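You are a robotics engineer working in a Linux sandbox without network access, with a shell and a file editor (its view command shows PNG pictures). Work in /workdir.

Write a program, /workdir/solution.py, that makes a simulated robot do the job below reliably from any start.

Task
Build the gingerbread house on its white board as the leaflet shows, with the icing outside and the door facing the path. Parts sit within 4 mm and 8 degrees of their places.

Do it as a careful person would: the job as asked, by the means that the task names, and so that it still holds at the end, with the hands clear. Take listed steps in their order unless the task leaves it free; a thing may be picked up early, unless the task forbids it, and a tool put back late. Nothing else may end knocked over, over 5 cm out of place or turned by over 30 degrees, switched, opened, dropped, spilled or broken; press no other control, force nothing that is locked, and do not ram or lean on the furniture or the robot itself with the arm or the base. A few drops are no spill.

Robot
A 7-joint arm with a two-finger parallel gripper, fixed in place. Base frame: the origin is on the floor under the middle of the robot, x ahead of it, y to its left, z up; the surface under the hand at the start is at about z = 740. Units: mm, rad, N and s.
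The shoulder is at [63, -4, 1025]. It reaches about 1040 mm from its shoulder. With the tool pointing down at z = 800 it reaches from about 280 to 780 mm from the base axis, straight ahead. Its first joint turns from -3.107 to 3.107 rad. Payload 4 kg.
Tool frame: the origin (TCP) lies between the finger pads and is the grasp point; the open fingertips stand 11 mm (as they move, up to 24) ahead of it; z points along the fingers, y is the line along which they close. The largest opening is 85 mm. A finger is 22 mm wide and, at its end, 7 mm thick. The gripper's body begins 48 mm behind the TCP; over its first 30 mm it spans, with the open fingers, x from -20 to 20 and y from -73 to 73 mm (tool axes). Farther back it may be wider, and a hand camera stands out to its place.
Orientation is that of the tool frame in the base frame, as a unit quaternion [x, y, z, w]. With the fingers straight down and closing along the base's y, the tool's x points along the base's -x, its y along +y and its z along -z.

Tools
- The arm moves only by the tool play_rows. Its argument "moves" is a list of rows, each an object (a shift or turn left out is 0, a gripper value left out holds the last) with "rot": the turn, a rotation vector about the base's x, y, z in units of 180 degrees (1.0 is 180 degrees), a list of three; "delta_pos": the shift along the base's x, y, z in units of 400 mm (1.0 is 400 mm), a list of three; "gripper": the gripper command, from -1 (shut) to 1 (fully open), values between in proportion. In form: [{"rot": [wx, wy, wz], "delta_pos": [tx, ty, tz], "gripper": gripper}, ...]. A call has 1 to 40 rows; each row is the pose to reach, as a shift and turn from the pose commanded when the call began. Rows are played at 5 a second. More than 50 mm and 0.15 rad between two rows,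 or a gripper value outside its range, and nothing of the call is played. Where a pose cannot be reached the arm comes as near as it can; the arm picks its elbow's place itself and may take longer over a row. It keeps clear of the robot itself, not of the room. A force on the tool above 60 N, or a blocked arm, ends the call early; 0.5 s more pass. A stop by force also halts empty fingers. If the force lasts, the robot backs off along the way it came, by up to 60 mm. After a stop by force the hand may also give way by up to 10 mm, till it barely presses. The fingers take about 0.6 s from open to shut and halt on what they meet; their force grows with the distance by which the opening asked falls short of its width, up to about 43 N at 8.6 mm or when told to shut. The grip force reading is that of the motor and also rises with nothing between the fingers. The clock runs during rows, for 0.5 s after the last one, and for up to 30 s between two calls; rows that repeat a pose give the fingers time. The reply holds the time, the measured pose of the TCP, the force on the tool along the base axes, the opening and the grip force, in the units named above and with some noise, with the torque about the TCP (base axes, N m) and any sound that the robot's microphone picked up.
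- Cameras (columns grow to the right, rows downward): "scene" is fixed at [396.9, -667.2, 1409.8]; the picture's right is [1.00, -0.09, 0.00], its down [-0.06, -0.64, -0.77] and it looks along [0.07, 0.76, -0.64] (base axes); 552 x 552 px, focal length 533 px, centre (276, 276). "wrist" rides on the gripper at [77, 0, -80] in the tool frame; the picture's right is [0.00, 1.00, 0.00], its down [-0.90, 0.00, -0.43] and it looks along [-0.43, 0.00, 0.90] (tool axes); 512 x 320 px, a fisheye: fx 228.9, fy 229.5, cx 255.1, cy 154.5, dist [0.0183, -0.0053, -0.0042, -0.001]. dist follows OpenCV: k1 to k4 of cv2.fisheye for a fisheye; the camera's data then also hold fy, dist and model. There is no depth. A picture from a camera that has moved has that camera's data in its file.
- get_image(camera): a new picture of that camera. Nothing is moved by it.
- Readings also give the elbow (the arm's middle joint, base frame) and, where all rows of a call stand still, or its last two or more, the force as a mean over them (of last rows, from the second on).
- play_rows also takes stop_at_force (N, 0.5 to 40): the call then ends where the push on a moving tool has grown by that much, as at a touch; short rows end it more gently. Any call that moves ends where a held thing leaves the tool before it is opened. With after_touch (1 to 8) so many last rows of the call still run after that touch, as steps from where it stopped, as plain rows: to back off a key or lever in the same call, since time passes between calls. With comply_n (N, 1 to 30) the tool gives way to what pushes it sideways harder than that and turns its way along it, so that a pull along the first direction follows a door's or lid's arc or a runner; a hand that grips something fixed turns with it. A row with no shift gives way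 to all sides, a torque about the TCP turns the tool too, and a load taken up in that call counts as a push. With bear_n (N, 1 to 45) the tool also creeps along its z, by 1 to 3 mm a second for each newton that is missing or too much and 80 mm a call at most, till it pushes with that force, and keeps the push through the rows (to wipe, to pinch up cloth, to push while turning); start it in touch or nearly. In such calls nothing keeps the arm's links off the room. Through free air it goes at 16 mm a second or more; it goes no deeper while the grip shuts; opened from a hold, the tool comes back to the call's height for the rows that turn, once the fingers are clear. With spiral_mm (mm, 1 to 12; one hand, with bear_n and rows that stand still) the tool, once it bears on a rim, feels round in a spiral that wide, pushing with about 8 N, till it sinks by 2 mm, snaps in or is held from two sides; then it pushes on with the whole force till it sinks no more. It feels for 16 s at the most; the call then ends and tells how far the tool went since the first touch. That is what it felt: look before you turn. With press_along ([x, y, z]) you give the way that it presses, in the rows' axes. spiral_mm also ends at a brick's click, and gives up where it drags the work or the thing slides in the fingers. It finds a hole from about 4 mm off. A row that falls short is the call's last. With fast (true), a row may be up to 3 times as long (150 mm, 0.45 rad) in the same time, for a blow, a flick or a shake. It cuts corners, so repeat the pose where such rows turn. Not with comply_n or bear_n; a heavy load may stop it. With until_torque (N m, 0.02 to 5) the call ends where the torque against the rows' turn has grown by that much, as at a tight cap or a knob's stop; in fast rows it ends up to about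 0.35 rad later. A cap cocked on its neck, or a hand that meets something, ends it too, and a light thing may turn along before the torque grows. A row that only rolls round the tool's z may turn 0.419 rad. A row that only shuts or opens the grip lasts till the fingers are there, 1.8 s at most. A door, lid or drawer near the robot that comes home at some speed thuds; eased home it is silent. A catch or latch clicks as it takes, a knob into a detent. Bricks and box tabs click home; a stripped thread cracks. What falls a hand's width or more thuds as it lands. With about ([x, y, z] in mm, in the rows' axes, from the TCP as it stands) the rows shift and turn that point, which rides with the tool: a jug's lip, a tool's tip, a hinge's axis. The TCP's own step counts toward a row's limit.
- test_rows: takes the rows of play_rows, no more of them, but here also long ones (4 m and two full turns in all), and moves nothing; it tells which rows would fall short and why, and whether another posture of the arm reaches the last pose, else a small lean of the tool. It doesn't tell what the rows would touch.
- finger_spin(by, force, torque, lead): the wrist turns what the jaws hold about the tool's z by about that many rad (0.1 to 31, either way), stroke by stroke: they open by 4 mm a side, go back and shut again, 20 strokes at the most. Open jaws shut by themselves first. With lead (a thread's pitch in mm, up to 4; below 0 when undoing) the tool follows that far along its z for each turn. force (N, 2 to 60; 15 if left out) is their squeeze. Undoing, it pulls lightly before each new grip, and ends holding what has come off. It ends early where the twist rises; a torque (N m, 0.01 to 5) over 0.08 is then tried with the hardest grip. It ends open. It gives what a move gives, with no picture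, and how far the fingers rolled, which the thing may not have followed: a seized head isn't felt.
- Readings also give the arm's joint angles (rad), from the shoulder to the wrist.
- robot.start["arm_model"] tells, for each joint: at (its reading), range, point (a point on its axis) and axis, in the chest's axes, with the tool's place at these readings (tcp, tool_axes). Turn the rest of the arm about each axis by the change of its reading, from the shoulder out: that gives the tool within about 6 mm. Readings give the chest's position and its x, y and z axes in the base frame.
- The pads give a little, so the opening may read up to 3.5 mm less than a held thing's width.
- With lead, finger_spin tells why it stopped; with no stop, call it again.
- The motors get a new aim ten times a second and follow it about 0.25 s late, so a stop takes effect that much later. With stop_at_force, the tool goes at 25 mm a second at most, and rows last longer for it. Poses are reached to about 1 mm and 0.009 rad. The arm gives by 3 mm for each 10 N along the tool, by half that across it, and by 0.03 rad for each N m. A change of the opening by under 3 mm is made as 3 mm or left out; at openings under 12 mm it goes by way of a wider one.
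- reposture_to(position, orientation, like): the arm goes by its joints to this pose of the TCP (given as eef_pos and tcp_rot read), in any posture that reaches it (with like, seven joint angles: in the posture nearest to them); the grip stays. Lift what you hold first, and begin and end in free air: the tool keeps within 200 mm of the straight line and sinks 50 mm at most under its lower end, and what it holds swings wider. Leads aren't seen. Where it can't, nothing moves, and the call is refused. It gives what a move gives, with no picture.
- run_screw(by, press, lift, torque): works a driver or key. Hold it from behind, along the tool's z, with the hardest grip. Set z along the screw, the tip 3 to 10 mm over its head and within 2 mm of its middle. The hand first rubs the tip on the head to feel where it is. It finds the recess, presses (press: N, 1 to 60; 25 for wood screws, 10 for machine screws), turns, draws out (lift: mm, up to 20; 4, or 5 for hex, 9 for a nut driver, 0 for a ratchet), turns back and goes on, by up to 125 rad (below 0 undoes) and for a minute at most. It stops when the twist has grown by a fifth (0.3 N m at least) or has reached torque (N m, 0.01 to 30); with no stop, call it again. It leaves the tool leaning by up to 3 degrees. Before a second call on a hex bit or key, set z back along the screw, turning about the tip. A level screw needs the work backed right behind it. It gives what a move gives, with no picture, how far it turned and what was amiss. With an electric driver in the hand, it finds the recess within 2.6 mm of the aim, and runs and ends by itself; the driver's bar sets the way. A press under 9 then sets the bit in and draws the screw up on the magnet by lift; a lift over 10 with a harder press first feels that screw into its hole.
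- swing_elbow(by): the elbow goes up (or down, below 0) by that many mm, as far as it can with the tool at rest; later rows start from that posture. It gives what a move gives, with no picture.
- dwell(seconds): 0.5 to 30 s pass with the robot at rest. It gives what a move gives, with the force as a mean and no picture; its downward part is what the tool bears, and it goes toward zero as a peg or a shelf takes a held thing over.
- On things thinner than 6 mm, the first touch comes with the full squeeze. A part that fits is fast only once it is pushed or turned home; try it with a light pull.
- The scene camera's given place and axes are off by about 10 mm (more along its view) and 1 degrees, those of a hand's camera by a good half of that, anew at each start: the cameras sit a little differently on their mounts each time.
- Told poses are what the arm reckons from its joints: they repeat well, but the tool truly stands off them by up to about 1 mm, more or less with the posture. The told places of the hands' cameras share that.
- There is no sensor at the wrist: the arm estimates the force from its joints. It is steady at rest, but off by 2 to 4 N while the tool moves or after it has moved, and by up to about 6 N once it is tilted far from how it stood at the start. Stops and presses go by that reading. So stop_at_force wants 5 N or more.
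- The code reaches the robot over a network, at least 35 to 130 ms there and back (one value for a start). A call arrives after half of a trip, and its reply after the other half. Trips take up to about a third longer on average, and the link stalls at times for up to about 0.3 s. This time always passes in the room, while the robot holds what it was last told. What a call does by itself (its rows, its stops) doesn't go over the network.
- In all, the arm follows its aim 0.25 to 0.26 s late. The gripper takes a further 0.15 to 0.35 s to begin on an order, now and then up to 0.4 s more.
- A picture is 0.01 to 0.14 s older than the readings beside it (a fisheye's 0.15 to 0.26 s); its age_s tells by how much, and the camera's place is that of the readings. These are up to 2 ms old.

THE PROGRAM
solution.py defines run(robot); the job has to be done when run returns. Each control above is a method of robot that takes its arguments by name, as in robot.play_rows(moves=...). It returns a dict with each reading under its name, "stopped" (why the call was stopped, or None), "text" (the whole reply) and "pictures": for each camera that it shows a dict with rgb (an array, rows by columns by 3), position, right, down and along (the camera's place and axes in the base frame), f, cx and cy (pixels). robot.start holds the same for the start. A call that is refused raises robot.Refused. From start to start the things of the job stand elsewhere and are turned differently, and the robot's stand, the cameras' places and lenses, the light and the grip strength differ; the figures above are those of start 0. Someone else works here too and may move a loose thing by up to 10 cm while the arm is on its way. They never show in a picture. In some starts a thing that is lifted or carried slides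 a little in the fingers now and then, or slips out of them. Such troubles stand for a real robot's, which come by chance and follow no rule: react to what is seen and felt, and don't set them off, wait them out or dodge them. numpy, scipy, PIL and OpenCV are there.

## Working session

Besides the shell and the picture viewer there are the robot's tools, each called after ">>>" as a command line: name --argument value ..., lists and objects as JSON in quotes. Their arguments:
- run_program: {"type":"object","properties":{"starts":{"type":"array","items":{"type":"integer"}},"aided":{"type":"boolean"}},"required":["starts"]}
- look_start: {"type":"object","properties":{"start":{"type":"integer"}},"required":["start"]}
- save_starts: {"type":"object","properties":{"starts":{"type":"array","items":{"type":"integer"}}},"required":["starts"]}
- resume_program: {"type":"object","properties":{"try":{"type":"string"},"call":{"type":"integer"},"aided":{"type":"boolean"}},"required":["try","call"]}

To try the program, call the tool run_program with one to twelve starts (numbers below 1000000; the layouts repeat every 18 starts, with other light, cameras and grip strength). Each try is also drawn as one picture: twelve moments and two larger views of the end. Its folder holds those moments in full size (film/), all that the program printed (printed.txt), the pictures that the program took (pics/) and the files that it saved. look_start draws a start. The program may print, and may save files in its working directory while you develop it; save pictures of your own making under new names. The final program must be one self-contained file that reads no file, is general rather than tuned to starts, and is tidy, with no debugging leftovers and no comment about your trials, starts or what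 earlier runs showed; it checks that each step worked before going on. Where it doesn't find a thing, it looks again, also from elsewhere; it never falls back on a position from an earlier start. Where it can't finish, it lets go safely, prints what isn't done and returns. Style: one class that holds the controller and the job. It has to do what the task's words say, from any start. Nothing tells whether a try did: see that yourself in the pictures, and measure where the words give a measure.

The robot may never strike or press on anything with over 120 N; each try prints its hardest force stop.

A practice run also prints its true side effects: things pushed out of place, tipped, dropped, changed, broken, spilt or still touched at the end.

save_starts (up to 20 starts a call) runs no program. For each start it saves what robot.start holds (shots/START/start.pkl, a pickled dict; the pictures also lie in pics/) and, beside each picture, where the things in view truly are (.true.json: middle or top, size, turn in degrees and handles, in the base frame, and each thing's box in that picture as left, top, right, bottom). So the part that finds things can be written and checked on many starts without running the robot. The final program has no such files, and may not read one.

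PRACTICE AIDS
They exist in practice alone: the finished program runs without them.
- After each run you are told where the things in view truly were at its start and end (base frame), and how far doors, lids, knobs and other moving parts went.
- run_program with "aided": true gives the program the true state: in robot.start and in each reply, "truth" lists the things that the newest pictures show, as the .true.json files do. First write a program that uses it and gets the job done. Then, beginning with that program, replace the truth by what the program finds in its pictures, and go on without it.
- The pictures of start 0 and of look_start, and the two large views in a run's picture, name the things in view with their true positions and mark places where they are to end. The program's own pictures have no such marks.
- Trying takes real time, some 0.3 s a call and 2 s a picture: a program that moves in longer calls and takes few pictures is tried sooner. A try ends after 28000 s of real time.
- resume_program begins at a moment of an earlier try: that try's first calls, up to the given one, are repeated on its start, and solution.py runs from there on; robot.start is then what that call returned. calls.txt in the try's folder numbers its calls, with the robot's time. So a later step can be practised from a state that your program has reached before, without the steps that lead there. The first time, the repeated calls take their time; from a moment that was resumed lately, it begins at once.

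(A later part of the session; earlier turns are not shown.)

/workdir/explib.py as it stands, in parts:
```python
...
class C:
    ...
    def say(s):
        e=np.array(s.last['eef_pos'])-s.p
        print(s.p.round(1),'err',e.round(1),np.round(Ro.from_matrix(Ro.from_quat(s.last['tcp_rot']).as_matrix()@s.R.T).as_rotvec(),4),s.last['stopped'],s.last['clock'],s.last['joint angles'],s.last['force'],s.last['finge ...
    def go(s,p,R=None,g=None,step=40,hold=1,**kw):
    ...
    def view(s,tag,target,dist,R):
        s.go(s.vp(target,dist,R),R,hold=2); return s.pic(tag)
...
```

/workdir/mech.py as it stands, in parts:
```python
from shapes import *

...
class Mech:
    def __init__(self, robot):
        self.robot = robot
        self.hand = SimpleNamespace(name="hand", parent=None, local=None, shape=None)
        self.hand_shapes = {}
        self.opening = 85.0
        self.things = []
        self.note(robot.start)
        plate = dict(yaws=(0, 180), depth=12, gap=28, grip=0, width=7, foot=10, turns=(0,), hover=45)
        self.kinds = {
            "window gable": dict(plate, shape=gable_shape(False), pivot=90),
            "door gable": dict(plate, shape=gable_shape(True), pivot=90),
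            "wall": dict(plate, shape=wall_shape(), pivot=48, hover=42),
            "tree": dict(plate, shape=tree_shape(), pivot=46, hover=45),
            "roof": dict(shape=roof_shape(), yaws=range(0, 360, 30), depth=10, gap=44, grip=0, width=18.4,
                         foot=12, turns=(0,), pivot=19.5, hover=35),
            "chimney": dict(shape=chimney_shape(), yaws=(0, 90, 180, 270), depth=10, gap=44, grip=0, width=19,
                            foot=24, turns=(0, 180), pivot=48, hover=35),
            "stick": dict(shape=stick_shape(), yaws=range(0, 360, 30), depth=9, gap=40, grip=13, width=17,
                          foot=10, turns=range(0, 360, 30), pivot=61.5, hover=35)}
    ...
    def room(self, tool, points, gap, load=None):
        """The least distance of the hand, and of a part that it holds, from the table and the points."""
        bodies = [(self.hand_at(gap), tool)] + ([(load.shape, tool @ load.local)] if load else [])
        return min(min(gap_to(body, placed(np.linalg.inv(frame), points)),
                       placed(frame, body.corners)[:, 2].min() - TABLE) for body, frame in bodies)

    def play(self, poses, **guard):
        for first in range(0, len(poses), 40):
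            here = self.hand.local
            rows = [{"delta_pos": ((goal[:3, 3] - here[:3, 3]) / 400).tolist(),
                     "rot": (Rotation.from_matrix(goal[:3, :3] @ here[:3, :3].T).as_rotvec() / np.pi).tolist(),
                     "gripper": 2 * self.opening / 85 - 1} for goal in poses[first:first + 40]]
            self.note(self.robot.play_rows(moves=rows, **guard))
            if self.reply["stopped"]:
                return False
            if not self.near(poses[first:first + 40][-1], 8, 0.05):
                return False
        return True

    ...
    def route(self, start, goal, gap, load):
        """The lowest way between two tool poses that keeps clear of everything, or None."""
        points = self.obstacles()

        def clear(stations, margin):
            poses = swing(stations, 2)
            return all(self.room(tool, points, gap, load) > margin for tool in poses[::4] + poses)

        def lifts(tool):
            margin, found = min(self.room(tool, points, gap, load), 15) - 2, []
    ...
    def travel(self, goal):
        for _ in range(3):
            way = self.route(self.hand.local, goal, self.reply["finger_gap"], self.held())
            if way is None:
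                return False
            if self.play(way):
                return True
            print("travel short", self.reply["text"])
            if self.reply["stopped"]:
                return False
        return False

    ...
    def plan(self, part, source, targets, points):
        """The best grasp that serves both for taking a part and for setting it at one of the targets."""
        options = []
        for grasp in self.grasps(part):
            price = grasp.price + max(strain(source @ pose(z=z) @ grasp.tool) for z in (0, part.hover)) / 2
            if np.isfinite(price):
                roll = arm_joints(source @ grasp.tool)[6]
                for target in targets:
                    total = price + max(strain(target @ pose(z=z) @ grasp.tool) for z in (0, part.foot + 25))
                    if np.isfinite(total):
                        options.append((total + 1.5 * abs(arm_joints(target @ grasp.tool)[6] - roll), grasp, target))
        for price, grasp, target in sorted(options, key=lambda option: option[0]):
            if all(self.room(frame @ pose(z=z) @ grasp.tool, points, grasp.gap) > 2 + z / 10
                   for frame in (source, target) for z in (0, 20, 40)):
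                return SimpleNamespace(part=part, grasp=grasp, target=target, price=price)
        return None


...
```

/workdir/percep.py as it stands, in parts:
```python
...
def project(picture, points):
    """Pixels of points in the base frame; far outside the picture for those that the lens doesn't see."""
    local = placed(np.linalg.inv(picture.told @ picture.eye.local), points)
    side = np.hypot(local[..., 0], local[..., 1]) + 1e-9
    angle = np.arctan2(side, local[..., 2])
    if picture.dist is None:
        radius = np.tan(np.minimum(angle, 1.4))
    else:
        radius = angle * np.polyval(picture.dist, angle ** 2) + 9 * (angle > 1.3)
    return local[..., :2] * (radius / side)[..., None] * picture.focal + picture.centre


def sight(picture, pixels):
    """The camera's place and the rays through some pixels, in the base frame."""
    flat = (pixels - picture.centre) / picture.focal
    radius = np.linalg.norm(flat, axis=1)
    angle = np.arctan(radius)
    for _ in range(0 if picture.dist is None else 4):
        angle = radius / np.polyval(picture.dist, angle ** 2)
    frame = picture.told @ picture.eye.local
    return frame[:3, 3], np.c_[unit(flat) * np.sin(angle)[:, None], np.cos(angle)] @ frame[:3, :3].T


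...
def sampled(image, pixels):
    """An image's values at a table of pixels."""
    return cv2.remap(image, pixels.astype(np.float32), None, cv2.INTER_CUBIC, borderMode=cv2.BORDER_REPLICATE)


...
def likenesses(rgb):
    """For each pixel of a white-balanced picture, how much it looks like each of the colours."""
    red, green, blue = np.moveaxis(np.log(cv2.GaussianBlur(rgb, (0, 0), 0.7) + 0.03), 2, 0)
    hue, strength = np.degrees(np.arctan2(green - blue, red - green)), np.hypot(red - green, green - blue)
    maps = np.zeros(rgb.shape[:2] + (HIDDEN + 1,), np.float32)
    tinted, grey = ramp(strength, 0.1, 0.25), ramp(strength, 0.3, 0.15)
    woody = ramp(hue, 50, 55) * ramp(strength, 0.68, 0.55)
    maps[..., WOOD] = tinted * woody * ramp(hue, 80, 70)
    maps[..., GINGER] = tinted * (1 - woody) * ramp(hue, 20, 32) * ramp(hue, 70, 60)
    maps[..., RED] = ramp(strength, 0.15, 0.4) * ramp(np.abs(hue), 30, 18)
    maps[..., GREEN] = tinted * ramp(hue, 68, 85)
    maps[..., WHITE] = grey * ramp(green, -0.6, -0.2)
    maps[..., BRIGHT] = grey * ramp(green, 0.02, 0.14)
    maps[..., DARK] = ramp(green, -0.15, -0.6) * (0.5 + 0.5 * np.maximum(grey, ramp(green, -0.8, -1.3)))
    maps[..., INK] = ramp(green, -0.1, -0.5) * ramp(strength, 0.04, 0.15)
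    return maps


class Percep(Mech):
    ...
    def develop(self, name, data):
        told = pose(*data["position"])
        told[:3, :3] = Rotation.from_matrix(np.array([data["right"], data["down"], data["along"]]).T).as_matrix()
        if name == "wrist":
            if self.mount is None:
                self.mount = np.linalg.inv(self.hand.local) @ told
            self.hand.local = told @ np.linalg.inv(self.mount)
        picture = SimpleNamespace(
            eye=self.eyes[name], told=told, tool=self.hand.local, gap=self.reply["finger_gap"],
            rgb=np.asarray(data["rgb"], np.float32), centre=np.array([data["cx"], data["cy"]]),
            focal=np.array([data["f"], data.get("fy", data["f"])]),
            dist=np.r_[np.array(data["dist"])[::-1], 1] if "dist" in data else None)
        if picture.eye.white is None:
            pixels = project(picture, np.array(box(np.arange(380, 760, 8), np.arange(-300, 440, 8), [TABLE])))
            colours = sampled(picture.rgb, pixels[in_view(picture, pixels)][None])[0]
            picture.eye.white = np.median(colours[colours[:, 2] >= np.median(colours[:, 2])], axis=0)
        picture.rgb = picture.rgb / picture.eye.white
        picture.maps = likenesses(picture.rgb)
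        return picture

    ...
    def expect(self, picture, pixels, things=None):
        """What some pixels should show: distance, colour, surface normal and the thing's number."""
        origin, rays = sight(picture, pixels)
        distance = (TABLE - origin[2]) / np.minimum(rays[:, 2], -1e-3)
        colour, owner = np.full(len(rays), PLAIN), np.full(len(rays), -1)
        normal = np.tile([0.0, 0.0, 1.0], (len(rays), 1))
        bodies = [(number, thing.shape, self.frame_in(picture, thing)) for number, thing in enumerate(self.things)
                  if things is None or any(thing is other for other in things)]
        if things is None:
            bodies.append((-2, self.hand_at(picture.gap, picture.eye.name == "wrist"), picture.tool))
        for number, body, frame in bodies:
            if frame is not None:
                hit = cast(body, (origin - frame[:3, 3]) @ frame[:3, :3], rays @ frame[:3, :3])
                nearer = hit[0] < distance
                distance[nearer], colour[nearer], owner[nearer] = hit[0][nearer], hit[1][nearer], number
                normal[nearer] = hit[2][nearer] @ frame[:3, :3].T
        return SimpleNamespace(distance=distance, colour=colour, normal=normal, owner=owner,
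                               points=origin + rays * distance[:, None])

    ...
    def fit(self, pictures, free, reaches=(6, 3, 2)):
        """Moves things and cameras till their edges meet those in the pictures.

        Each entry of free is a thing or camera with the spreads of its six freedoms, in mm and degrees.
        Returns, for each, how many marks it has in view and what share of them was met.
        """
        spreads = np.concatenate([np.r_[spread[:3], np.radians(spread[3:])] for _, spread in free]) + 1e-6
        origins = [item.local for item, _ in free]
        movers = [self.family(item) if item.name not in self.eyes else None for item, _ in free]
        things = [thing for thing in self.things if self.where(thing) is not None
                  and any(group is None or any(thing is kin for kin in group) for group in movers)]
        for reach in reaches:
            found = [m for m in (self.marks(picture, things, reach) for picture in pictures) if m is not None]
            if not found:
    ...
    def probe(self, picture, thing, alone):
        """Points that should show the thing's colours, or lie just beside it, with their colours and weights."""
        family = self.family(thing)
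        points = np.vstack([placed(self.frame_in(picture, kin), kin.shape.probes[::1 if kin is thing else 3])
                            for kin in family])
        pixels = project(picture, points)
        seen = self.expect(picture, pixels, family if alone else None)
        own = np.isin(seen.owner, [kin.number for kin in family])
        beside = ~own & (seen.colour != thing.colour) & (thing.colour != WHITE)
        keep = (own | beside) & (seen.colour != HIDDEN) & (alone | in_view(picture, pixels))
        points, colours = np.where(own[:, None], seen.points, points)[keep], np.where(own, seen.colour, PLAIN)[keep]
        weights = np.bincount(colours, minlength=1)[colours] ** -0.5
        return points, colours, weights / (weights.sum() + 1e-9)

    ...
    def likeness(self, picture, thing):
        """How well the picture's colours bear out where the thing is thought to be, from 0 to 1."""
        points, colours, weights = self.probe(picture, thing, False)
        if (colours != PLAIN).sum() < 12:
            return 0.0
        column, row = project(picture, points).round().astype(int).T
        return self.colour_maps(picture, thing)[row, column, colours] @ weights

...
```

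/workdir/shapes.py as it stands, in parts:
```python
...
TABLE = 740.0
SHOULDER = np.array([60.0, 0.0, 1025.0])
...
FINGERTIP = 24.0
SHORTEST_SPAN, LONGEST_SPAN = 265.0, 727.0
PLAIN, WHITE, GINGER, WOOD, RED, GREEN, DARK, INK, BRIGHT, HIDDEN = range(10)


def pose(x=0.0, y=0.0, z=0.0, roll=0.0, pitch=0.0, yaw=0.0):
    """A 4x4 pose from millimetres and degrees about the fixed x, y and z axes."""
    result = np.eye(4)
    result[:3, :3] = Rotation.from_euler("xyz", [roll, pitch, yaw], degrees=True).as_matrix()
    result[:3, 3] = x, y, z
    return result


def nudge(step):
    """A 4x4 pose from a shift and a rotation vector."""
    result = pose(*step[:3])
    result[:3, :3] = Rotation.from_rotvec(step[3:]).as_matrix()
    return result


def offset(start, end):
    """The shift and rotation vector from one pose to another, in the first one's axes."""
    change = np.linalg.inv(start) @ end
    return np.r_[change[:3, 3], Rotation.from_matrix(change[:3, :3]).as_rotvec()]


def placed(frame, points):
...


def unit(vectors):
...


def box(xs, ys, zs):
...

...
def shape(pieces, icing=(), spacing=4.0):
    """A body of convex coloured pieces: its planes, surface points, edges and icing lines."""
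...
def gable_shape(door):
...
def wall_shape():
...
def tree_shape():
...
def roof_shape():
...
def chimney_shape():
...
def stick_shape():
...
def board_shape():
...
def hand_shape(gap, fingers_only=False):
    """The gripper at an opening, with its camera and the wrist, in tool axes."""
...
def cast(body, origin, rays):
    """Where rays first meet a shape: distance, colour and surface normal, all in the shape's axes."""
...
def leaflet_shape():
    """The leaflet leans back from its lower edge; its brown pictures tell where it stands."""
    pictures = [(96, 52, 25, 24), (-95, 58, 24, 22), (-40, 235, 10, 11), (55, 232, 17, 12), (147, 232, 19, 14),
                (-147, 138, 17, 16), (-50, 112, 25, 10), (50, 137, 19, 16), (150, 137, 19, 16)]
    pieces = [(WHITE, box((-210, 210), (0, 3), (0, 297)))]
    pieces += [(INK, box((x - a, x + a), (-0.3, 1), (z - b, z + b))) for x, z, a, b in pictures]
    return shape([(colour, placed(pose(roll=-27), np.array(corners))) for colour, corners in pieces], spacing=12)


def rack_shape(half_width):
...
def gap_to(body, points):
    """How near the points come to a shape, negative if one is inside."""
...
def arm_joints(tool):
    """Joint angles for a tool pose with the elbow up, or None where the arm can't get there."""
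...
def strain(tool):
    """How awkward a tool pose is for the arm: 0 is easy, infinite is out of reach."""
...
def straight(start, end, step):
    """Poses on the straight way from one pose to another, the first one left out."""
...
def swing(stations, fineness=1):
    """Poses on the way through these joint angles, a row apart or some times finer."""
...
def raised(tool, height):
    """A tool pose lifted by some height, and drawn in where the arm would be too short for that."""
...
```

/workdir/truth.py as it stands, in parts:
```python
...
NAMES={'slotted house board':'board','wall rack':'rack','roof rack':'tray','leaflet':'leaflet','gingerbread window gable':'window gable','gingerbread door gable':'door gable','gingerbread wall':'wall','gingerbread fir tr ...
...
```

View /workdir/v/a.png

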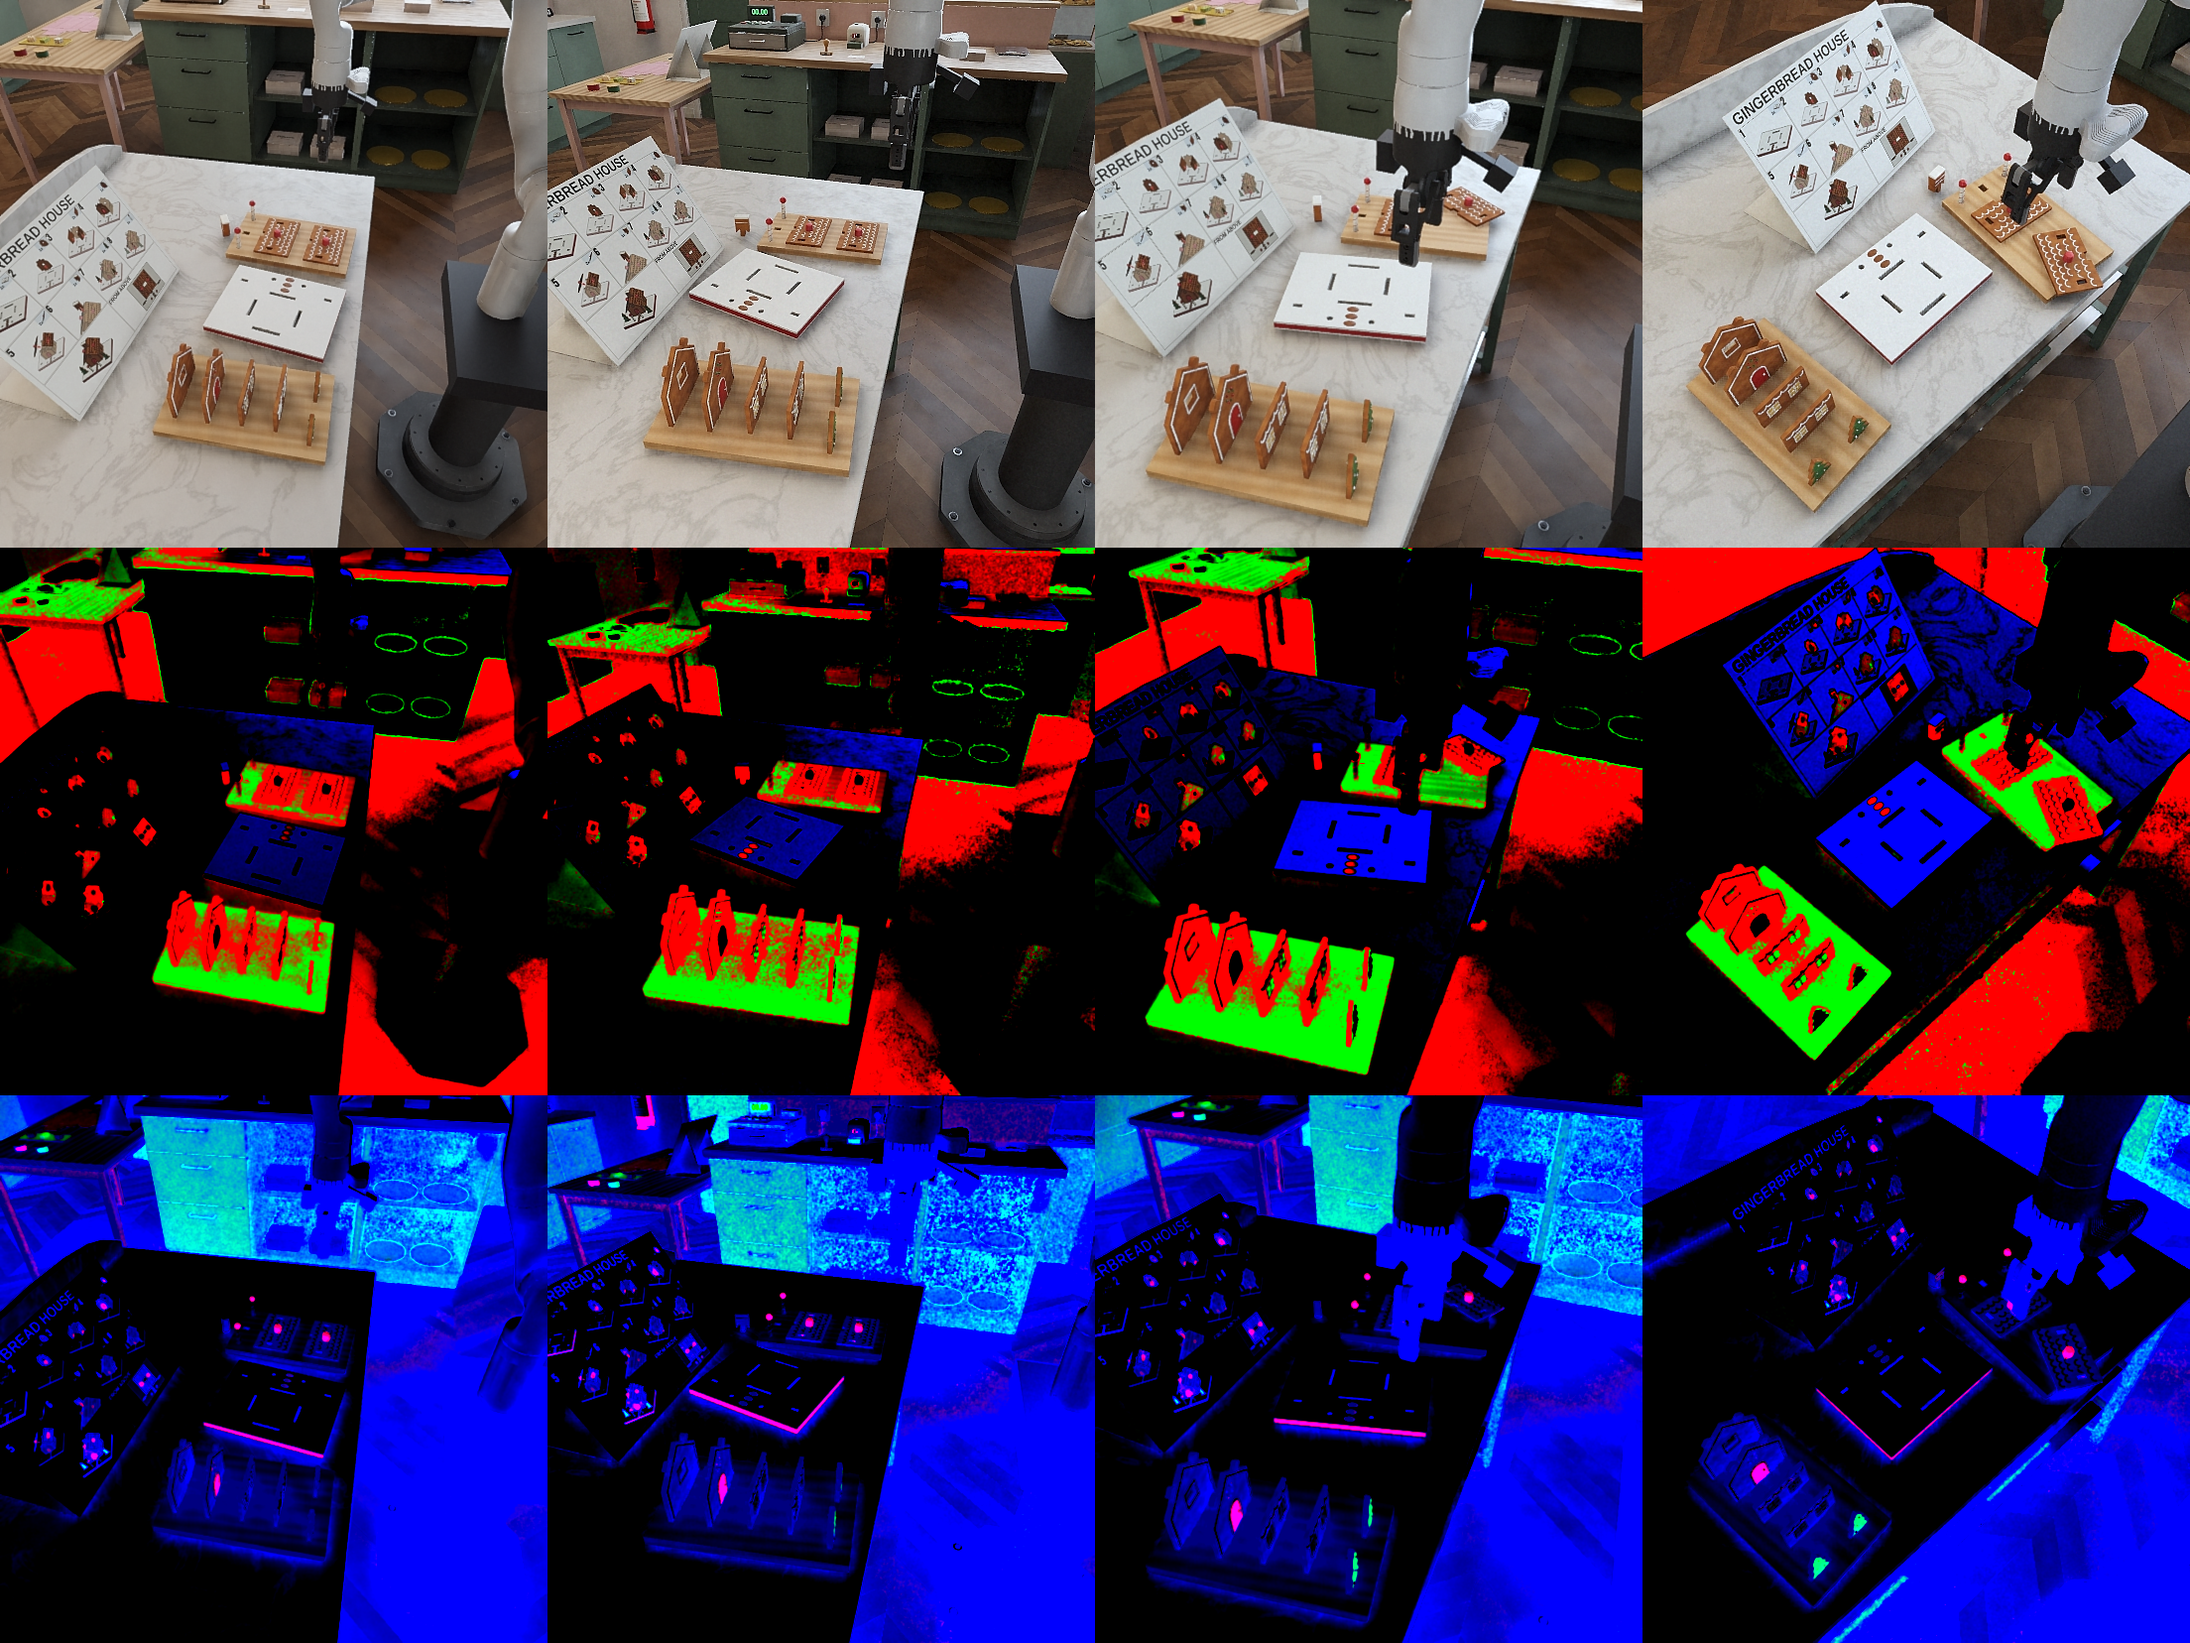

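```bash
cd /workdir; cp shapes.py old_shapes.py; cat > body.py <<'E'


def ramp(values, low, high):
    return np.clip((values - low) / (high - low), 0, 1)


def likenesses(rgb):
    """For each pixel of a white-balanced picture, how much it looks like each of the colours."""
    red, green, blue = np.moveaxis(np.log(cv2.GaussianBlur(rgb, (0, 0), 0.7) + 0.03), 2, 0)
    hue, strength = np.degrees(np.arctan2(green - blue, red - green)), np.hypot(red - green, green - blue)
    maps = np.zeros(rgb.shape[:2] + (HIDDEN + 1,), np.float32)
    tinted, grey = ramp(strength, 0.1, 0.25), ramp(strength, 0.3, 0.15)
    woody = ramp(hue, 49, 54) * ramp(strength, 0.68, 0.55)
    maps[..., WOOD] = tinted * woody * ramp(hue, 80, 70)
    maps[..., GINGER] = tinted * (1 - woody) * ramp(hue, 20, 32) * ramp(hue, 70, 60) * ramp(red, -1.2, -0.7)
    maps[..., RED] = ramp(strength, 0.15, 0.4) * ramp(np.abs(hue), 30, 18)
    maps[..., GREEN] = tinted * ramp(hue, 68, 85)
    maps[..., WHITE] = grey * ramp(green, -0.6, -0.2)
    maps[..., BRIGHT] = maps[..., WHITE] * (0.6 + 0.4 * ramp(green, 0.0, 0.12))
    maps[..., DARK] = ramp(cv2.morphologyEx(green, cv2.MORPH_BLACKHAT, np.ones((17, 17))), 0.15, 0.6)
    maps[..., INK] = ramp(green, -0.1, -0.5) * ramp(strength, 0.04, 0.15)
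    return maps


def project(picture, points):
    """Pixels of points in the base frame; far outside the picture for those that the lens doesn't see."""
    local = placed(np.linalg.inv(picture.told @ picture.eye.local), points)
    side = np.hypot(local[..., 0], local[..., 1]) + 1e-9
    angle = np.arctan2(side, local[..., 2])
    if picture.dist is None:
        radius = np.tan(np.minimum(angle, 1.4))
    else:
        radius = np.where(angle > 1.3, 9, angle * np.polyval(picture.dist, angle ** 2))
    return local[..., :2] * (radius / side)[..., None] * picture.focal + picture.centre


def sight(picture, pixels):
    """The camera's place and the rays through some pixels, in the base frame."""
    flat = (pixels - picture.centre) / picture.focal
    radius = np.linalg.norm(flat, axis=1)
    angle = np.arctan(radius)
    for _ in range(0 if picture.dist is None else 4):
        angle = radius / np.polyval(picture.dist, np.minimum(angle, 1.4) ** 2)
    frame = picture.told @ picture.eye.local
    return frame[:3, 3], np.c_[unit(flat) * np.sin(angle)[:, None], np.cos(angle)] @ frame[:3, :3].T


def in_view(picture, pixels, border=3):
    inside = ((pixels >= border) & (pixels <= np.array(picture.rgb.shape[1::-1]) - 1 - border)).all(-1)
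    return inside & (picture.dist is None or np.linalg.norm(pixels - picture.centre, axis=-1) < 243)


def sampled(image, pixels):
    """An image's values at a table of pixels."""
    return cv2.remap(image, pixels.astype(np.float32), None, cv2.INTER_CUBIC, borderMode=cv2.BORDER_REPLICATE)


DOWN = pose(pitch=180)
ROOF = pose(z=111.15, roll=40) @ pose(y=-44.05)

# The leaflet's steps. Each place is a pose on the board, and the side step that keeps a part off its neighbours.
STEPS = [("window gable", [(pose(0, 71.3, yaw=180), (0, 0))]),
         ("wall", [(pose(51.4, 18, yaw=90), (0, -5)), (pose(-51.4, 18, yaw=-90), (0, -5))]),
         ("door gable", [(pose(0, -35.3), (0, -6))]),
         ("roof", [(pose(0, 18, yaw=90) @ ROOF, (0, 0)), (pose(0, 18, yaw=-90) @ ROOF, (0, 0))]),
         ("chimney", [(pose(0, 18, 94.7), (0, 0))]),
         ("tree", [(pose(98.6, -54.7), (0, 0)), (pose(-98.6, -54.7), (0, 0))]),
         ("stick", [(pose(35.9, -79.7, -10), (0, 0)), (pose(-35.9, -79.7, -10), (0, 0))])]


class HouseBuilder:
    """Keeps a model of the table up to date from pictures, and moves the parts to their places."""

    def __init__(self, robot):
        self.robot = robot
        self.hand = SimpleNamespace(name="hand", parent=None, local=None)
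        self.eyes = {name: SimpleNamespace(name=name, local=np.eye(4), white=None) for name in ("scene", "wrist")}
        self.mount, self.opening, self.hand_shapes, self.things = None, 85.0, {}, []
        self.note(robot.start)
        self.board = self.add("board", board_shape(), BRIGHT, height=20)
        self.rack = self.add("rack", rack_shape(85), WOOD, height=16)
        self.tray = self.add("tray", rack_shape(90), WOOD, height=16)
        self.leaflet = self.add("leaflet", leaflet_shape(), WHITE, height=0)
        plate = dict(parent=self.rack, yaws=(0, 180), depth=12, gap=26, grip=0, width=7, foot=10, turns=(0,),
                     hover=45, play=[0.4, 0.4, 0.2, 0.5, 0.2, 0.3], slack=[1, 0.3, 1, 0.3, 1, 0.3])
        around = range(0, 360, 30)
        self.parts = [
            self.add("window gable", gable_shape(False), GINGER, local=pose(0, 120), pivots=[(0, 90, 0)], **plate),
            self.add("door gable", gable_shape(True), GINGER, local=pose(0, 60), pivots=[(0, 90, 0)], **plate)]
        self.parts += [self.add("wall", wall_shape(), GINGER, local=pose(0, y), **dict(plate, gap=22, hover=40),
                                pivots=[(0, 50, 0), (0, 59, 10), (22, 57, 14), (-22, 57, 14), (33, 57, 20), (-33, 57, 20)])
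                       for y in (-60, 0)]
        self.parts += [self.add("tree", tree_shape(), GINGER, local=pose(x, -120), pivots=[(0, 46, 0)], **plate)
                       for x in (-42, 42)]
        self.parts += [self.add("roof", roof_shape(), GINGER, height=16, yaws=around, depth=10, gap=44, grip=0,
                                width=18.4, foot=12, turns=(0,), pivots=[(0, 19.5, 0)], hover=35,
                                play=[0.8, 0.8, 0.5, 1, 0.5, 0.5], slack=[1.5, 1.5, 1.5, 3, 3, 3]) for _ in range(2)]
        self.parts.append(self.add("chimney", chimney_shape(), GINGER, height=0, yaws=(0, 90, 180, 270), depth=10,
                                   gap=44, grip=0, width=19, foot=24, turns=(0, 180), pivots=[(0, 48, 0)], hover=35,
                                   play=[1, 1.5, 1, 2, 2, 3], slack=[1, 0.5, 1, 1, 1, 1]))
        self.parts += [self.add("stick", stick_shape(), RED, parent=self.tray, local=pose(x, 125, -10), yaws=around,
                                depth=9, gap=40, grip=13, width=17, foot=10, turns=around, pivots=[(0, 61.5, 0)],
                                hover=35, play=[0.4, 0.4, 0.2, 2, 2, 0], slack=[1, 1, 0.5, 1, 1, 0]) for x in (-60, 60)]

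    # The model of the table

    def add(self, name, body, colour, parent=None, local=None, **traits):
        thing = SimpleNamespace(name=name, number=len(self.things), shape=body, colour=colour, parent=parent,
                                local=local, **traits)
        self.things.append(thing)
        return thing

    def where(self, thing, picture=None):
        """A thing's pose in the base frame, now or at the time of a picture; None if it isn't known."""
        if thing is self.hand and picture is not None:
            return picture.tool
        if thing.parent is None or thing.local is None:
            return thing.local
        frame = self.where(thing.parent, picture)
        return None if frame is None else frame @ thing.local

    def attach(self, thing, parent):
        frame = self.where(thing)
        thing.parent, thing.local = parent, frame if parent is None else np.linalg.inv(self.where(parent)) @ frame

    def family(self, thing):
        return [thing] + [kin for other in self.things if other.parent is thing for kin in self.family(other)]

    def held(self):
        return next((part for part in self.parts if part.parent is self.hand), None)

    def hand_at(self, gap, fingers_only=False):
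        key = int(round(gap)), fingers_only
        if key not in self.hand_shapes:
            self.hand_shapes[key] = hand_shape(*key)
        return self.hand_shapes[key]

    def obstacles(self, left_out=None):
        return np.vstack([np.zeros((0, 3))] + [
            placed(self.where(thing), thing.shape.cloud) for thing in self.things
            if self.where(thing) is not None and thing.parent is not self.hand and thing is not left_out])

    def room(self, tool, points, gap, load=None):
        """The least distance of the hand, and of a part that it holds, from the table and the points."""
        bodies = [(self.hand_at(gap), tool)] + ([(load.shape, tool @ load.local)] if load else [])
        return min(min(gap_to(body, placed(np.linalg.inv(frame), points)),
                       placed(frame, body.corners)[:, 2].min() - TABLE) for body, frame in bodies)

    # Seeing

    def look(self, camera="wrist"):
        return self.develop(camera, self.robot.get_image(camera=camera)["pictures"][camera])

    def develop(self, camera, data):
        told = pose(*data["position"])
        told[:3, :3] = Rotation.from_matrix(np.array([data["right"], data["down"], data["along"]]).T).as_matrix()
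        if camera == "wrist":
            if self.mount is None:
                self.mount = np.linalg.inv(self.hand.local) @ told
            self.hand.local = told @ np.linalg.inv(self.mount)
        picture = SimpleNamespace(
            eye=self.eyes[camera], told=told, tool=self.hand.local, gap=self.reply["finger_gap"],
            rgb=np.asarray(data["rgb"], np.float32), centre=np.array([data["cx"], data["cy"]]),
            focal=np.array([data["f"], data.get("fy", data["f"])]),
            dist=np.r_[np.array(data["dist"])[::-1], 1] if "dist" in data else None)
        if picture.eye.white is None:
            pixels = project(picture, np.array(box(np.arange(380, 760, 8), np.arange(-300, 440, 8), [TABLE])))
            colours = sampled(picture.rgb, pixels[in_view(picture, pixels)][None])[0]
            picture.eye.white = np.median(colours[colours[:, 2] >= np.median(colours[:, 2])], axis=0)
        picture.rgb = picture.rgb / picture.eye.white
        picture.maps = likenesses(picture.rgb)
        return picture

    def expect(self, picture, pixels, only=None):
        """What some pixels should show: distance, colour, surface normal and the thing's number."""
        origin, rays = sight(picture, pixels)
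        distance = (TABLE - origin[2]) / np.minimum(rays[:, 2], -1e-3)
        colour, owner = np.full(len(rays), PLAIN), np.full(len(rays), -1)
        normal = np.tile([0.0, 0.0, 1.0], (len(rays), 1))
        bodies = [(thing.number, thing.shape, self.where(thing, picture)) for thing in only or self.things]
        if only is None:
            bodies.append((-1, self.hand_at(picture.gap, picture.eye.name == "wrist"), picture.tool))
        for number, body, frame in bodies:
            if frame is not None:
                hit = cast(body, (origin - frame[:3, 3]) @ frame[:3, :3], rays @ frame[:3, :3])
                nearer = hit[0] < distance
                distance[nearer], colour[nearer], owner[nearer] = hit[0][nearer], hit[1][nearer], number
                normal[nearer] = hit[2][nearer] @ frame[:3, :3].T
        return SimpleNamespace(distance=distance, colour=colour, normal=normal, owner=owner,
                               points=origin + rays * distance[:, None])

    def marks(self, picture, things, reach):
        """Dots on the things' visible edges and icing lines, each with the picture's answer across it."""
        dots, owners, icing = [], [], []
        for thing in things:
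            frame, own = self.where(thing, picture), np.vstack([thing.shape.edges, thing.shape.icing])
            dots.append(np.c_[placed(frame, own[:, :3]), own[:, 3:] @ frame[:3, :3].T])
            owners += [thing.number] * len(own)
            icing += [False] * len(thing.shape.edges) + [True] * len(thing.shape.icing)
        dots, owners, icing = np.vstack(dots), np.array(owners), np.array(icing)
        pixels = project(picture, dots[:, :3])
        dots, owners, icing, pixels = (a[in_view(picture, pixels, 5)] for a in (dots, owners, icing, pixels))
        along = (project(picture, dots[:, :3] + dots[:, 3:] * 0.01) - pixels) / 0.01
        across = unit(along)[:, ::-1] * [1, -1]
        rays = dots[:, :3] - (picture.told @ picture.eye.local)[:3, 3]
        distance = np.linalg.norm(rays, axis=1)
        grain = distance / picture.focal[0]
        seen = self.expect(picture, np.vstack([pixels + across * s for s in (-1.3, -0.02, 0.02, 1.3)]))
        depth, colour, normal = (np.array(np.split(a, 4)) for a in (seen.distance, seen.colour, seen.normal))
        same = colour[:-1] == colour[1:]
        even = same & ((normal[:-1] * normal[1:]).sum(2) > 0.85)
        border, crease = same[0] & ~same[1] & same[2], even[0] & same[1] & ~even[1] & even[2] & ~icing
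        facing = np.abs((normal[1] * unit(rays)).sum(1)) > 0.3
        keep = np.flatnonzero(
            (np.abs(depth[1:3] - distance).min(0) < np.where(icing, 3, 1)) & (colour != HIDDEN).all(0)
            & (np.linalg.norm(along, axis=1) * grain > 0.25) & np.where(icing, facing, border | crease))
        if not len(keep):
            return None
        points, owners, icing, pixels, across, grain, crease = (
            a[keep] for a in (dots[:, :3], owners, icing, pixels, across, grain, crease))
        steps = np.arange(-reach - 3, reach + 3.01, 0.5)
        line = pixels[:, None] + across[:, None] * steps[:, None]
        profile = sum(sampled(picture.rgb, line + across[:, None, ::-1] * [s, -s]) for s in (-0.8, 0, 0.8)) / 3
        slope = gaussian_filter1d(profile, 1.4, axis=1, order=1) * 2
        contrast = unit(TINTS[colour[2, keep]] - TINTS[colour[1, keep]])
        answer = np.where(crease[:, None], np.linalg.norm(slope, axis=2), (slope * contrast[:, None]).sum(2))
        halves = np.clip(2.4 / grain, 2, 6).astype(int)
        for half in set(halves[icing]):
            lines = icing & (halves == half)
            rise = gaussian_filter1d(profile[lines, :, 2], half / 2, order=1) * 2
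            answer[lines] = np.sqrt(np.roll(rise, half, 1).clip(0) * np.roll(-rise, -half, 1).clip(0))
        answer = (answer.clip(0) * in_view(picture, line, 1))[:, 4:-4]
        before, top, after = answer[:, :-2], answer[:, 1:-1], answer[:, 2:]
        peak = (top > before) & (top >= after) & (top > 0.015)
        return SimpleNamespace(
            picture=picture, points=points, owners=owners, pixels=pixels, across=across, icing=icing,
            trust=np.where(crease, 0.3, 1.0),
            spot=steps[5:-5] + 0.25 * (before - after) / np.where(peak, before - 2 * top + after, -1),
            merit=peak * top ** 3 / (top ** 2 + 0.04 ** 2) / (answer.max(1, keepdims=True) + 1e-9))

    def levers(self, marks, item):
        """How far each mark moves across itself, in pixels, for a step in each freedom of a thing or camera."""
        pull = np.stack([((project(marks.picture, marks.points + 0.01 * axis) - marks.pixels) * marks.across).sum(1)
                         for axis in np.eye(3)], 1) / 0.01
        if item.name in self.eyes:
            frame, sign = marks.picture.told @ item.local, np.full(len(pull), -1.0 * (marks.picture.eye is item))
        else:
            frame = self.where(item, marks.picture)
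            sign = 1.0 * np.isin(marks.owners, [kin.number for kin in self.family(item)])
        turn = np.cross(marks.points - frame[:3, 3], pull)
        return np.c_[pull @ frame[:3, :3], turn @ frame[:3, :3]] * sign[:, None]

    def fit(self, pictures, free, reaches=(6, 3, 2)):
        """Moves things and cameras till their edges meet those in the pictures.

        Each entry of free is a thing or camera with the spreads of its six freedoms, in mm and degrees.
        Returns, for each, the share of its marks that was met; 0 where too few are in view.
        """
        spreads = np.concatenate([np.r_[spread[:3], np.radians(spread[3:])] for _, spread in free]) + 1e-6
        origins = [item.local for item, _ in free]
        numbers = {kin.number for item, _ in free
                   for kin in (self.things if item.name in self.eyes else self.family(item))}
        things = [thing for thing in self.things if thing.number in numbers and self.where(thing) is not None]
        for reach in reaches:
            found = [marks for marks in (self.marks(picture, things, reach) for picture in pictures) if marks]
            if not found:
                return [0.0] * len(free)
            levers = np.block([[self.levers(marks, item) for item, _ in free] for marks in found]) * spreads
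            spot, merit, trust = (np.concatenate([getattr(marks, key) for marks in found])
                                  for key in ("spot", "merit", "trust"))
            drift = np.concatenate([offset(origin, item.local) for origin, (item, _) in zip(origins, free)]) / spreads
            change = np.zeros(len(spreads))
            for width in np.geomspace(reach * 0.7, max(0.45, reach / 6), 10):
                share = merit * np.exp(-0.5 * ((spot - (levers @ change)[:, None]) / width) ** 2)
                share /= share.sum(1, keepdims=True) + 0.15
                weight = share.sum(1) * trust / max(width, 0.6) ** 2
                aim = (share * spot).sum(1) / (share.sum(1) + 1e-9)
                change = np.linalg.solve(levers.T @ (levers * weight[:, None]) + np.eye(len(spreads)),
                                         levers.T @ (weight * aim) - drift)
            for (item, _), step in zip(free, (change * spreads).reshape(-1, 6)):
                item.local = item.local @ nudge(step)
        met = (merit * (np.abs(spot - (levers @ change)[:, None]) < 1)).max(1) > 0.2
        return [met @ (trust * own) / max(trust @ own, 15) for own in levers.reshape(len(met), -1, 6).any(2).T]

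    def probe(self, picture, thing, alone):
        """Points that should show the thing's colours, or lie just beside it, with their colours and weights."""
        family = self.family(thing)
        points = np.vstack([placed(self.where(kin, picture), kin.shape.probes[::1 if kin is thing else 3])
                            for kin in family])
        pixels = project(picture, points)
        seen = self.expect(picture, pixels, family if alone else None)
        own = np.isin(seen.owner, [kin.number for kin in family])
        beside = ~own & (seen.colour != thing.colour) & (thing.colour != WHITE)
        keep = (own | beside) & (seen.colour != HIDDEN) & (alone | in_view(picture, pixels))
        points, colours = np.where(own[:, None], seen.points, points)[keep], np.where(own, seen.colour, PLAIN)[keep]
        weights = np.bincount(colours, minlength=1)[colours] ** -0.5
        return points, colours, weights / (weights.sum() + 1e-9)

    def colour_maps(self, picture, thing):
        maps = picture.maps.copy()
        maps[..., PLAIN] = (1 - maps[..., thing.colour]) * (0.5 + 0.5 * maps[..., [WHITE, WOOD]].max(2))
        return maps

    def likeness(self, picture, thing):
        """How well the picture's colours bear out where the thing is thought to be, from 0 to 1."""
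        points, colours, weights = self.probe(picture, thing, False)
        column, row = project(picture, points).round().astype(int).T
        return self.colour_maps(picture, thing)[row, column, colours] @ weights * min((colours != PLAIN).sum() / 40, 1)

    def unexplained(self, picture, thing):
        """Colour maps in which to look for a thing, with what the other things account for toned down."""
        before, thing.local = thing.local, None
        maps = self.colour_maps(picture, thing)
        grid = np.stack(np.meshgrid(np.arange(0, maps.shape[1], 2.0), np.arange(0, maps.shape[0], 2.0)), -1)
        known = self.expect(picture, grid.reshape(-1, 2)).colour.reshape(grid.shape[:2])
        known = np.where(in_view(picture, grid, 0), known, HIDDEN).repeat(2, 0).repeat(2, 1)
        for colour in (GINGER, RED, INK, WOOD):
            taken = np.isin(known, (GINGER, RED, INK, WOOD) if colour == INK else (colour, INK))
            maps[cv2.dilate(taken.astype(np.uint8), np.ones((3, 3))) > 0, colour] *= 0.3
        maps[known == HIDDEN] = 0.35
        thing.local = before
        return maps

    def candidates(self, picture, thing, rest, centre, span, count):
        """The poses, within a span of a centre, at which the thing best fits the picture's colours."""
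        maps, cell = self.unexplained(picture, thing), np.clip(thing.shape.radius / 35, 2.5, 4)
        inner = (np.array(span) / cell).astype(int)
        border = int((thing.shape.radius + np.linalg.norm(thing.shape.centre) + 20) / cell)
        xs, ys = (centre[k] + cell * np.arange(-inner[k] - border, inner[k] + border + 1) for k in (0, 1))
        pixels, layers, found, apart = {}, {}, [], max(12, thing.shape.radius / 6)
        for yaw in np.arange(0, 360, min(np.degrees(11 / thing.shape.radius), 15)):
            thing.local = pose(centre[0], centre[1], yaw=yaw) @ rest
            score = np.zeros(2 * inner + 1, np.float32)
            for point, colour, weight in zip(*self.probe(picture, thing, True)):
                storey = round((point[2] - rest[2, 3]) / (2 * cell))
                if storey not in pixels:
                    plane = np.stack(np.broadcast_arrays(xs[:, None], ys, rest[2, 3] + storey * 2 * cell), -1)
                    pixels[storey] = project(picture, plane).astype(np.float32)
                if (storey, colour) not in layers:
                    layers[storey, colour] = cv2.GaussianBlur(cv2.remap(
                        maps[..., colour], pixels[storey], None, cv2.INTER_LINEAR, borderValue=0.35), (0, 0), 0.6)
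                i, j = np.clip(((point[:2] - centre[:2]) / cell).round().astype(int) + border, 0, 2 * border)
                score += np.float32(weight) * layers[storey, colour][i:i + score.shape[0], j:j + score.shape[1]]
            for _ in range(3):
                i, j = np.unravel_index(score.argmax(), score.shape)
                found.append((score[i, j], pose(xs[i + border], ys[j + border], yaw=yaw) @ rest))
                score[max(i - 8, 0):i + 9, max(j - 8, 0):j + 9] = 0
        best = []
        for _, frame in sorted(found, key=lambda entry: -entry[0]):
            changes = (offset(frame, other) for other in best)
            if len(best) < count and all(np.linalg.norm(c[:3]) > apart or np.linalg.norm(c[3:]) > 0.4 for c in changes):
                best.append(frame)
        return best

    def spread(self, thing):
        """How far a loose thing may be from where it is thought to be."""
        return [8, 8, 4, 3, 3, 5] if thing.name == "roof" else [8, 8, 1, 0.15, 0.15, 5]

    def track(self, picture, thing, reaches=(8, 4, 2)):
        """Refines a loose thing's pose; if the picture doesn't show it there, leaves it and says so."""
        before = thing.local
        share = self.fit([picture], [(thing, self.spread(thing))], reaches)[0]
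        self.say("track", thing, share, self.likeness(picture, thing), offset(before, thing.local))
        if share > SURE[thing.name] and self.likeness(picture, thing) > 0.55:
            return True
        thing.local = before
        return False

    def search(self, picture, thing, centre, span, rise=1):
        """Looks for a loose thing in a picture, and puts it at the best place if that is sure."""
        before, trials = thing.local, []
        for frame in self.candidates(picture, thing, pose(z=TABLE + thing.height), centre, span, 6):
            thing.local, spread = frame, self.spread(thing)
            spread[2] = max(spread[2], rise)
            share = self.fit([picture], [(thing, spread)], (7, 4, 2))[0]
            trials.append((share, self.likeness(picture, thing), thing.local))
        share, likeness, frame = max(trials, key=lambda trial: trial[0] + trial[1])
        self.say("search", thing, share, likeness, frame)
        sure = share > SURE[thing.name] and likeness > 0.62
        thing.local = frame if sure else before
        return sure

    def say(self, *words):
        pass

    def viewpoint(self, spot, height):
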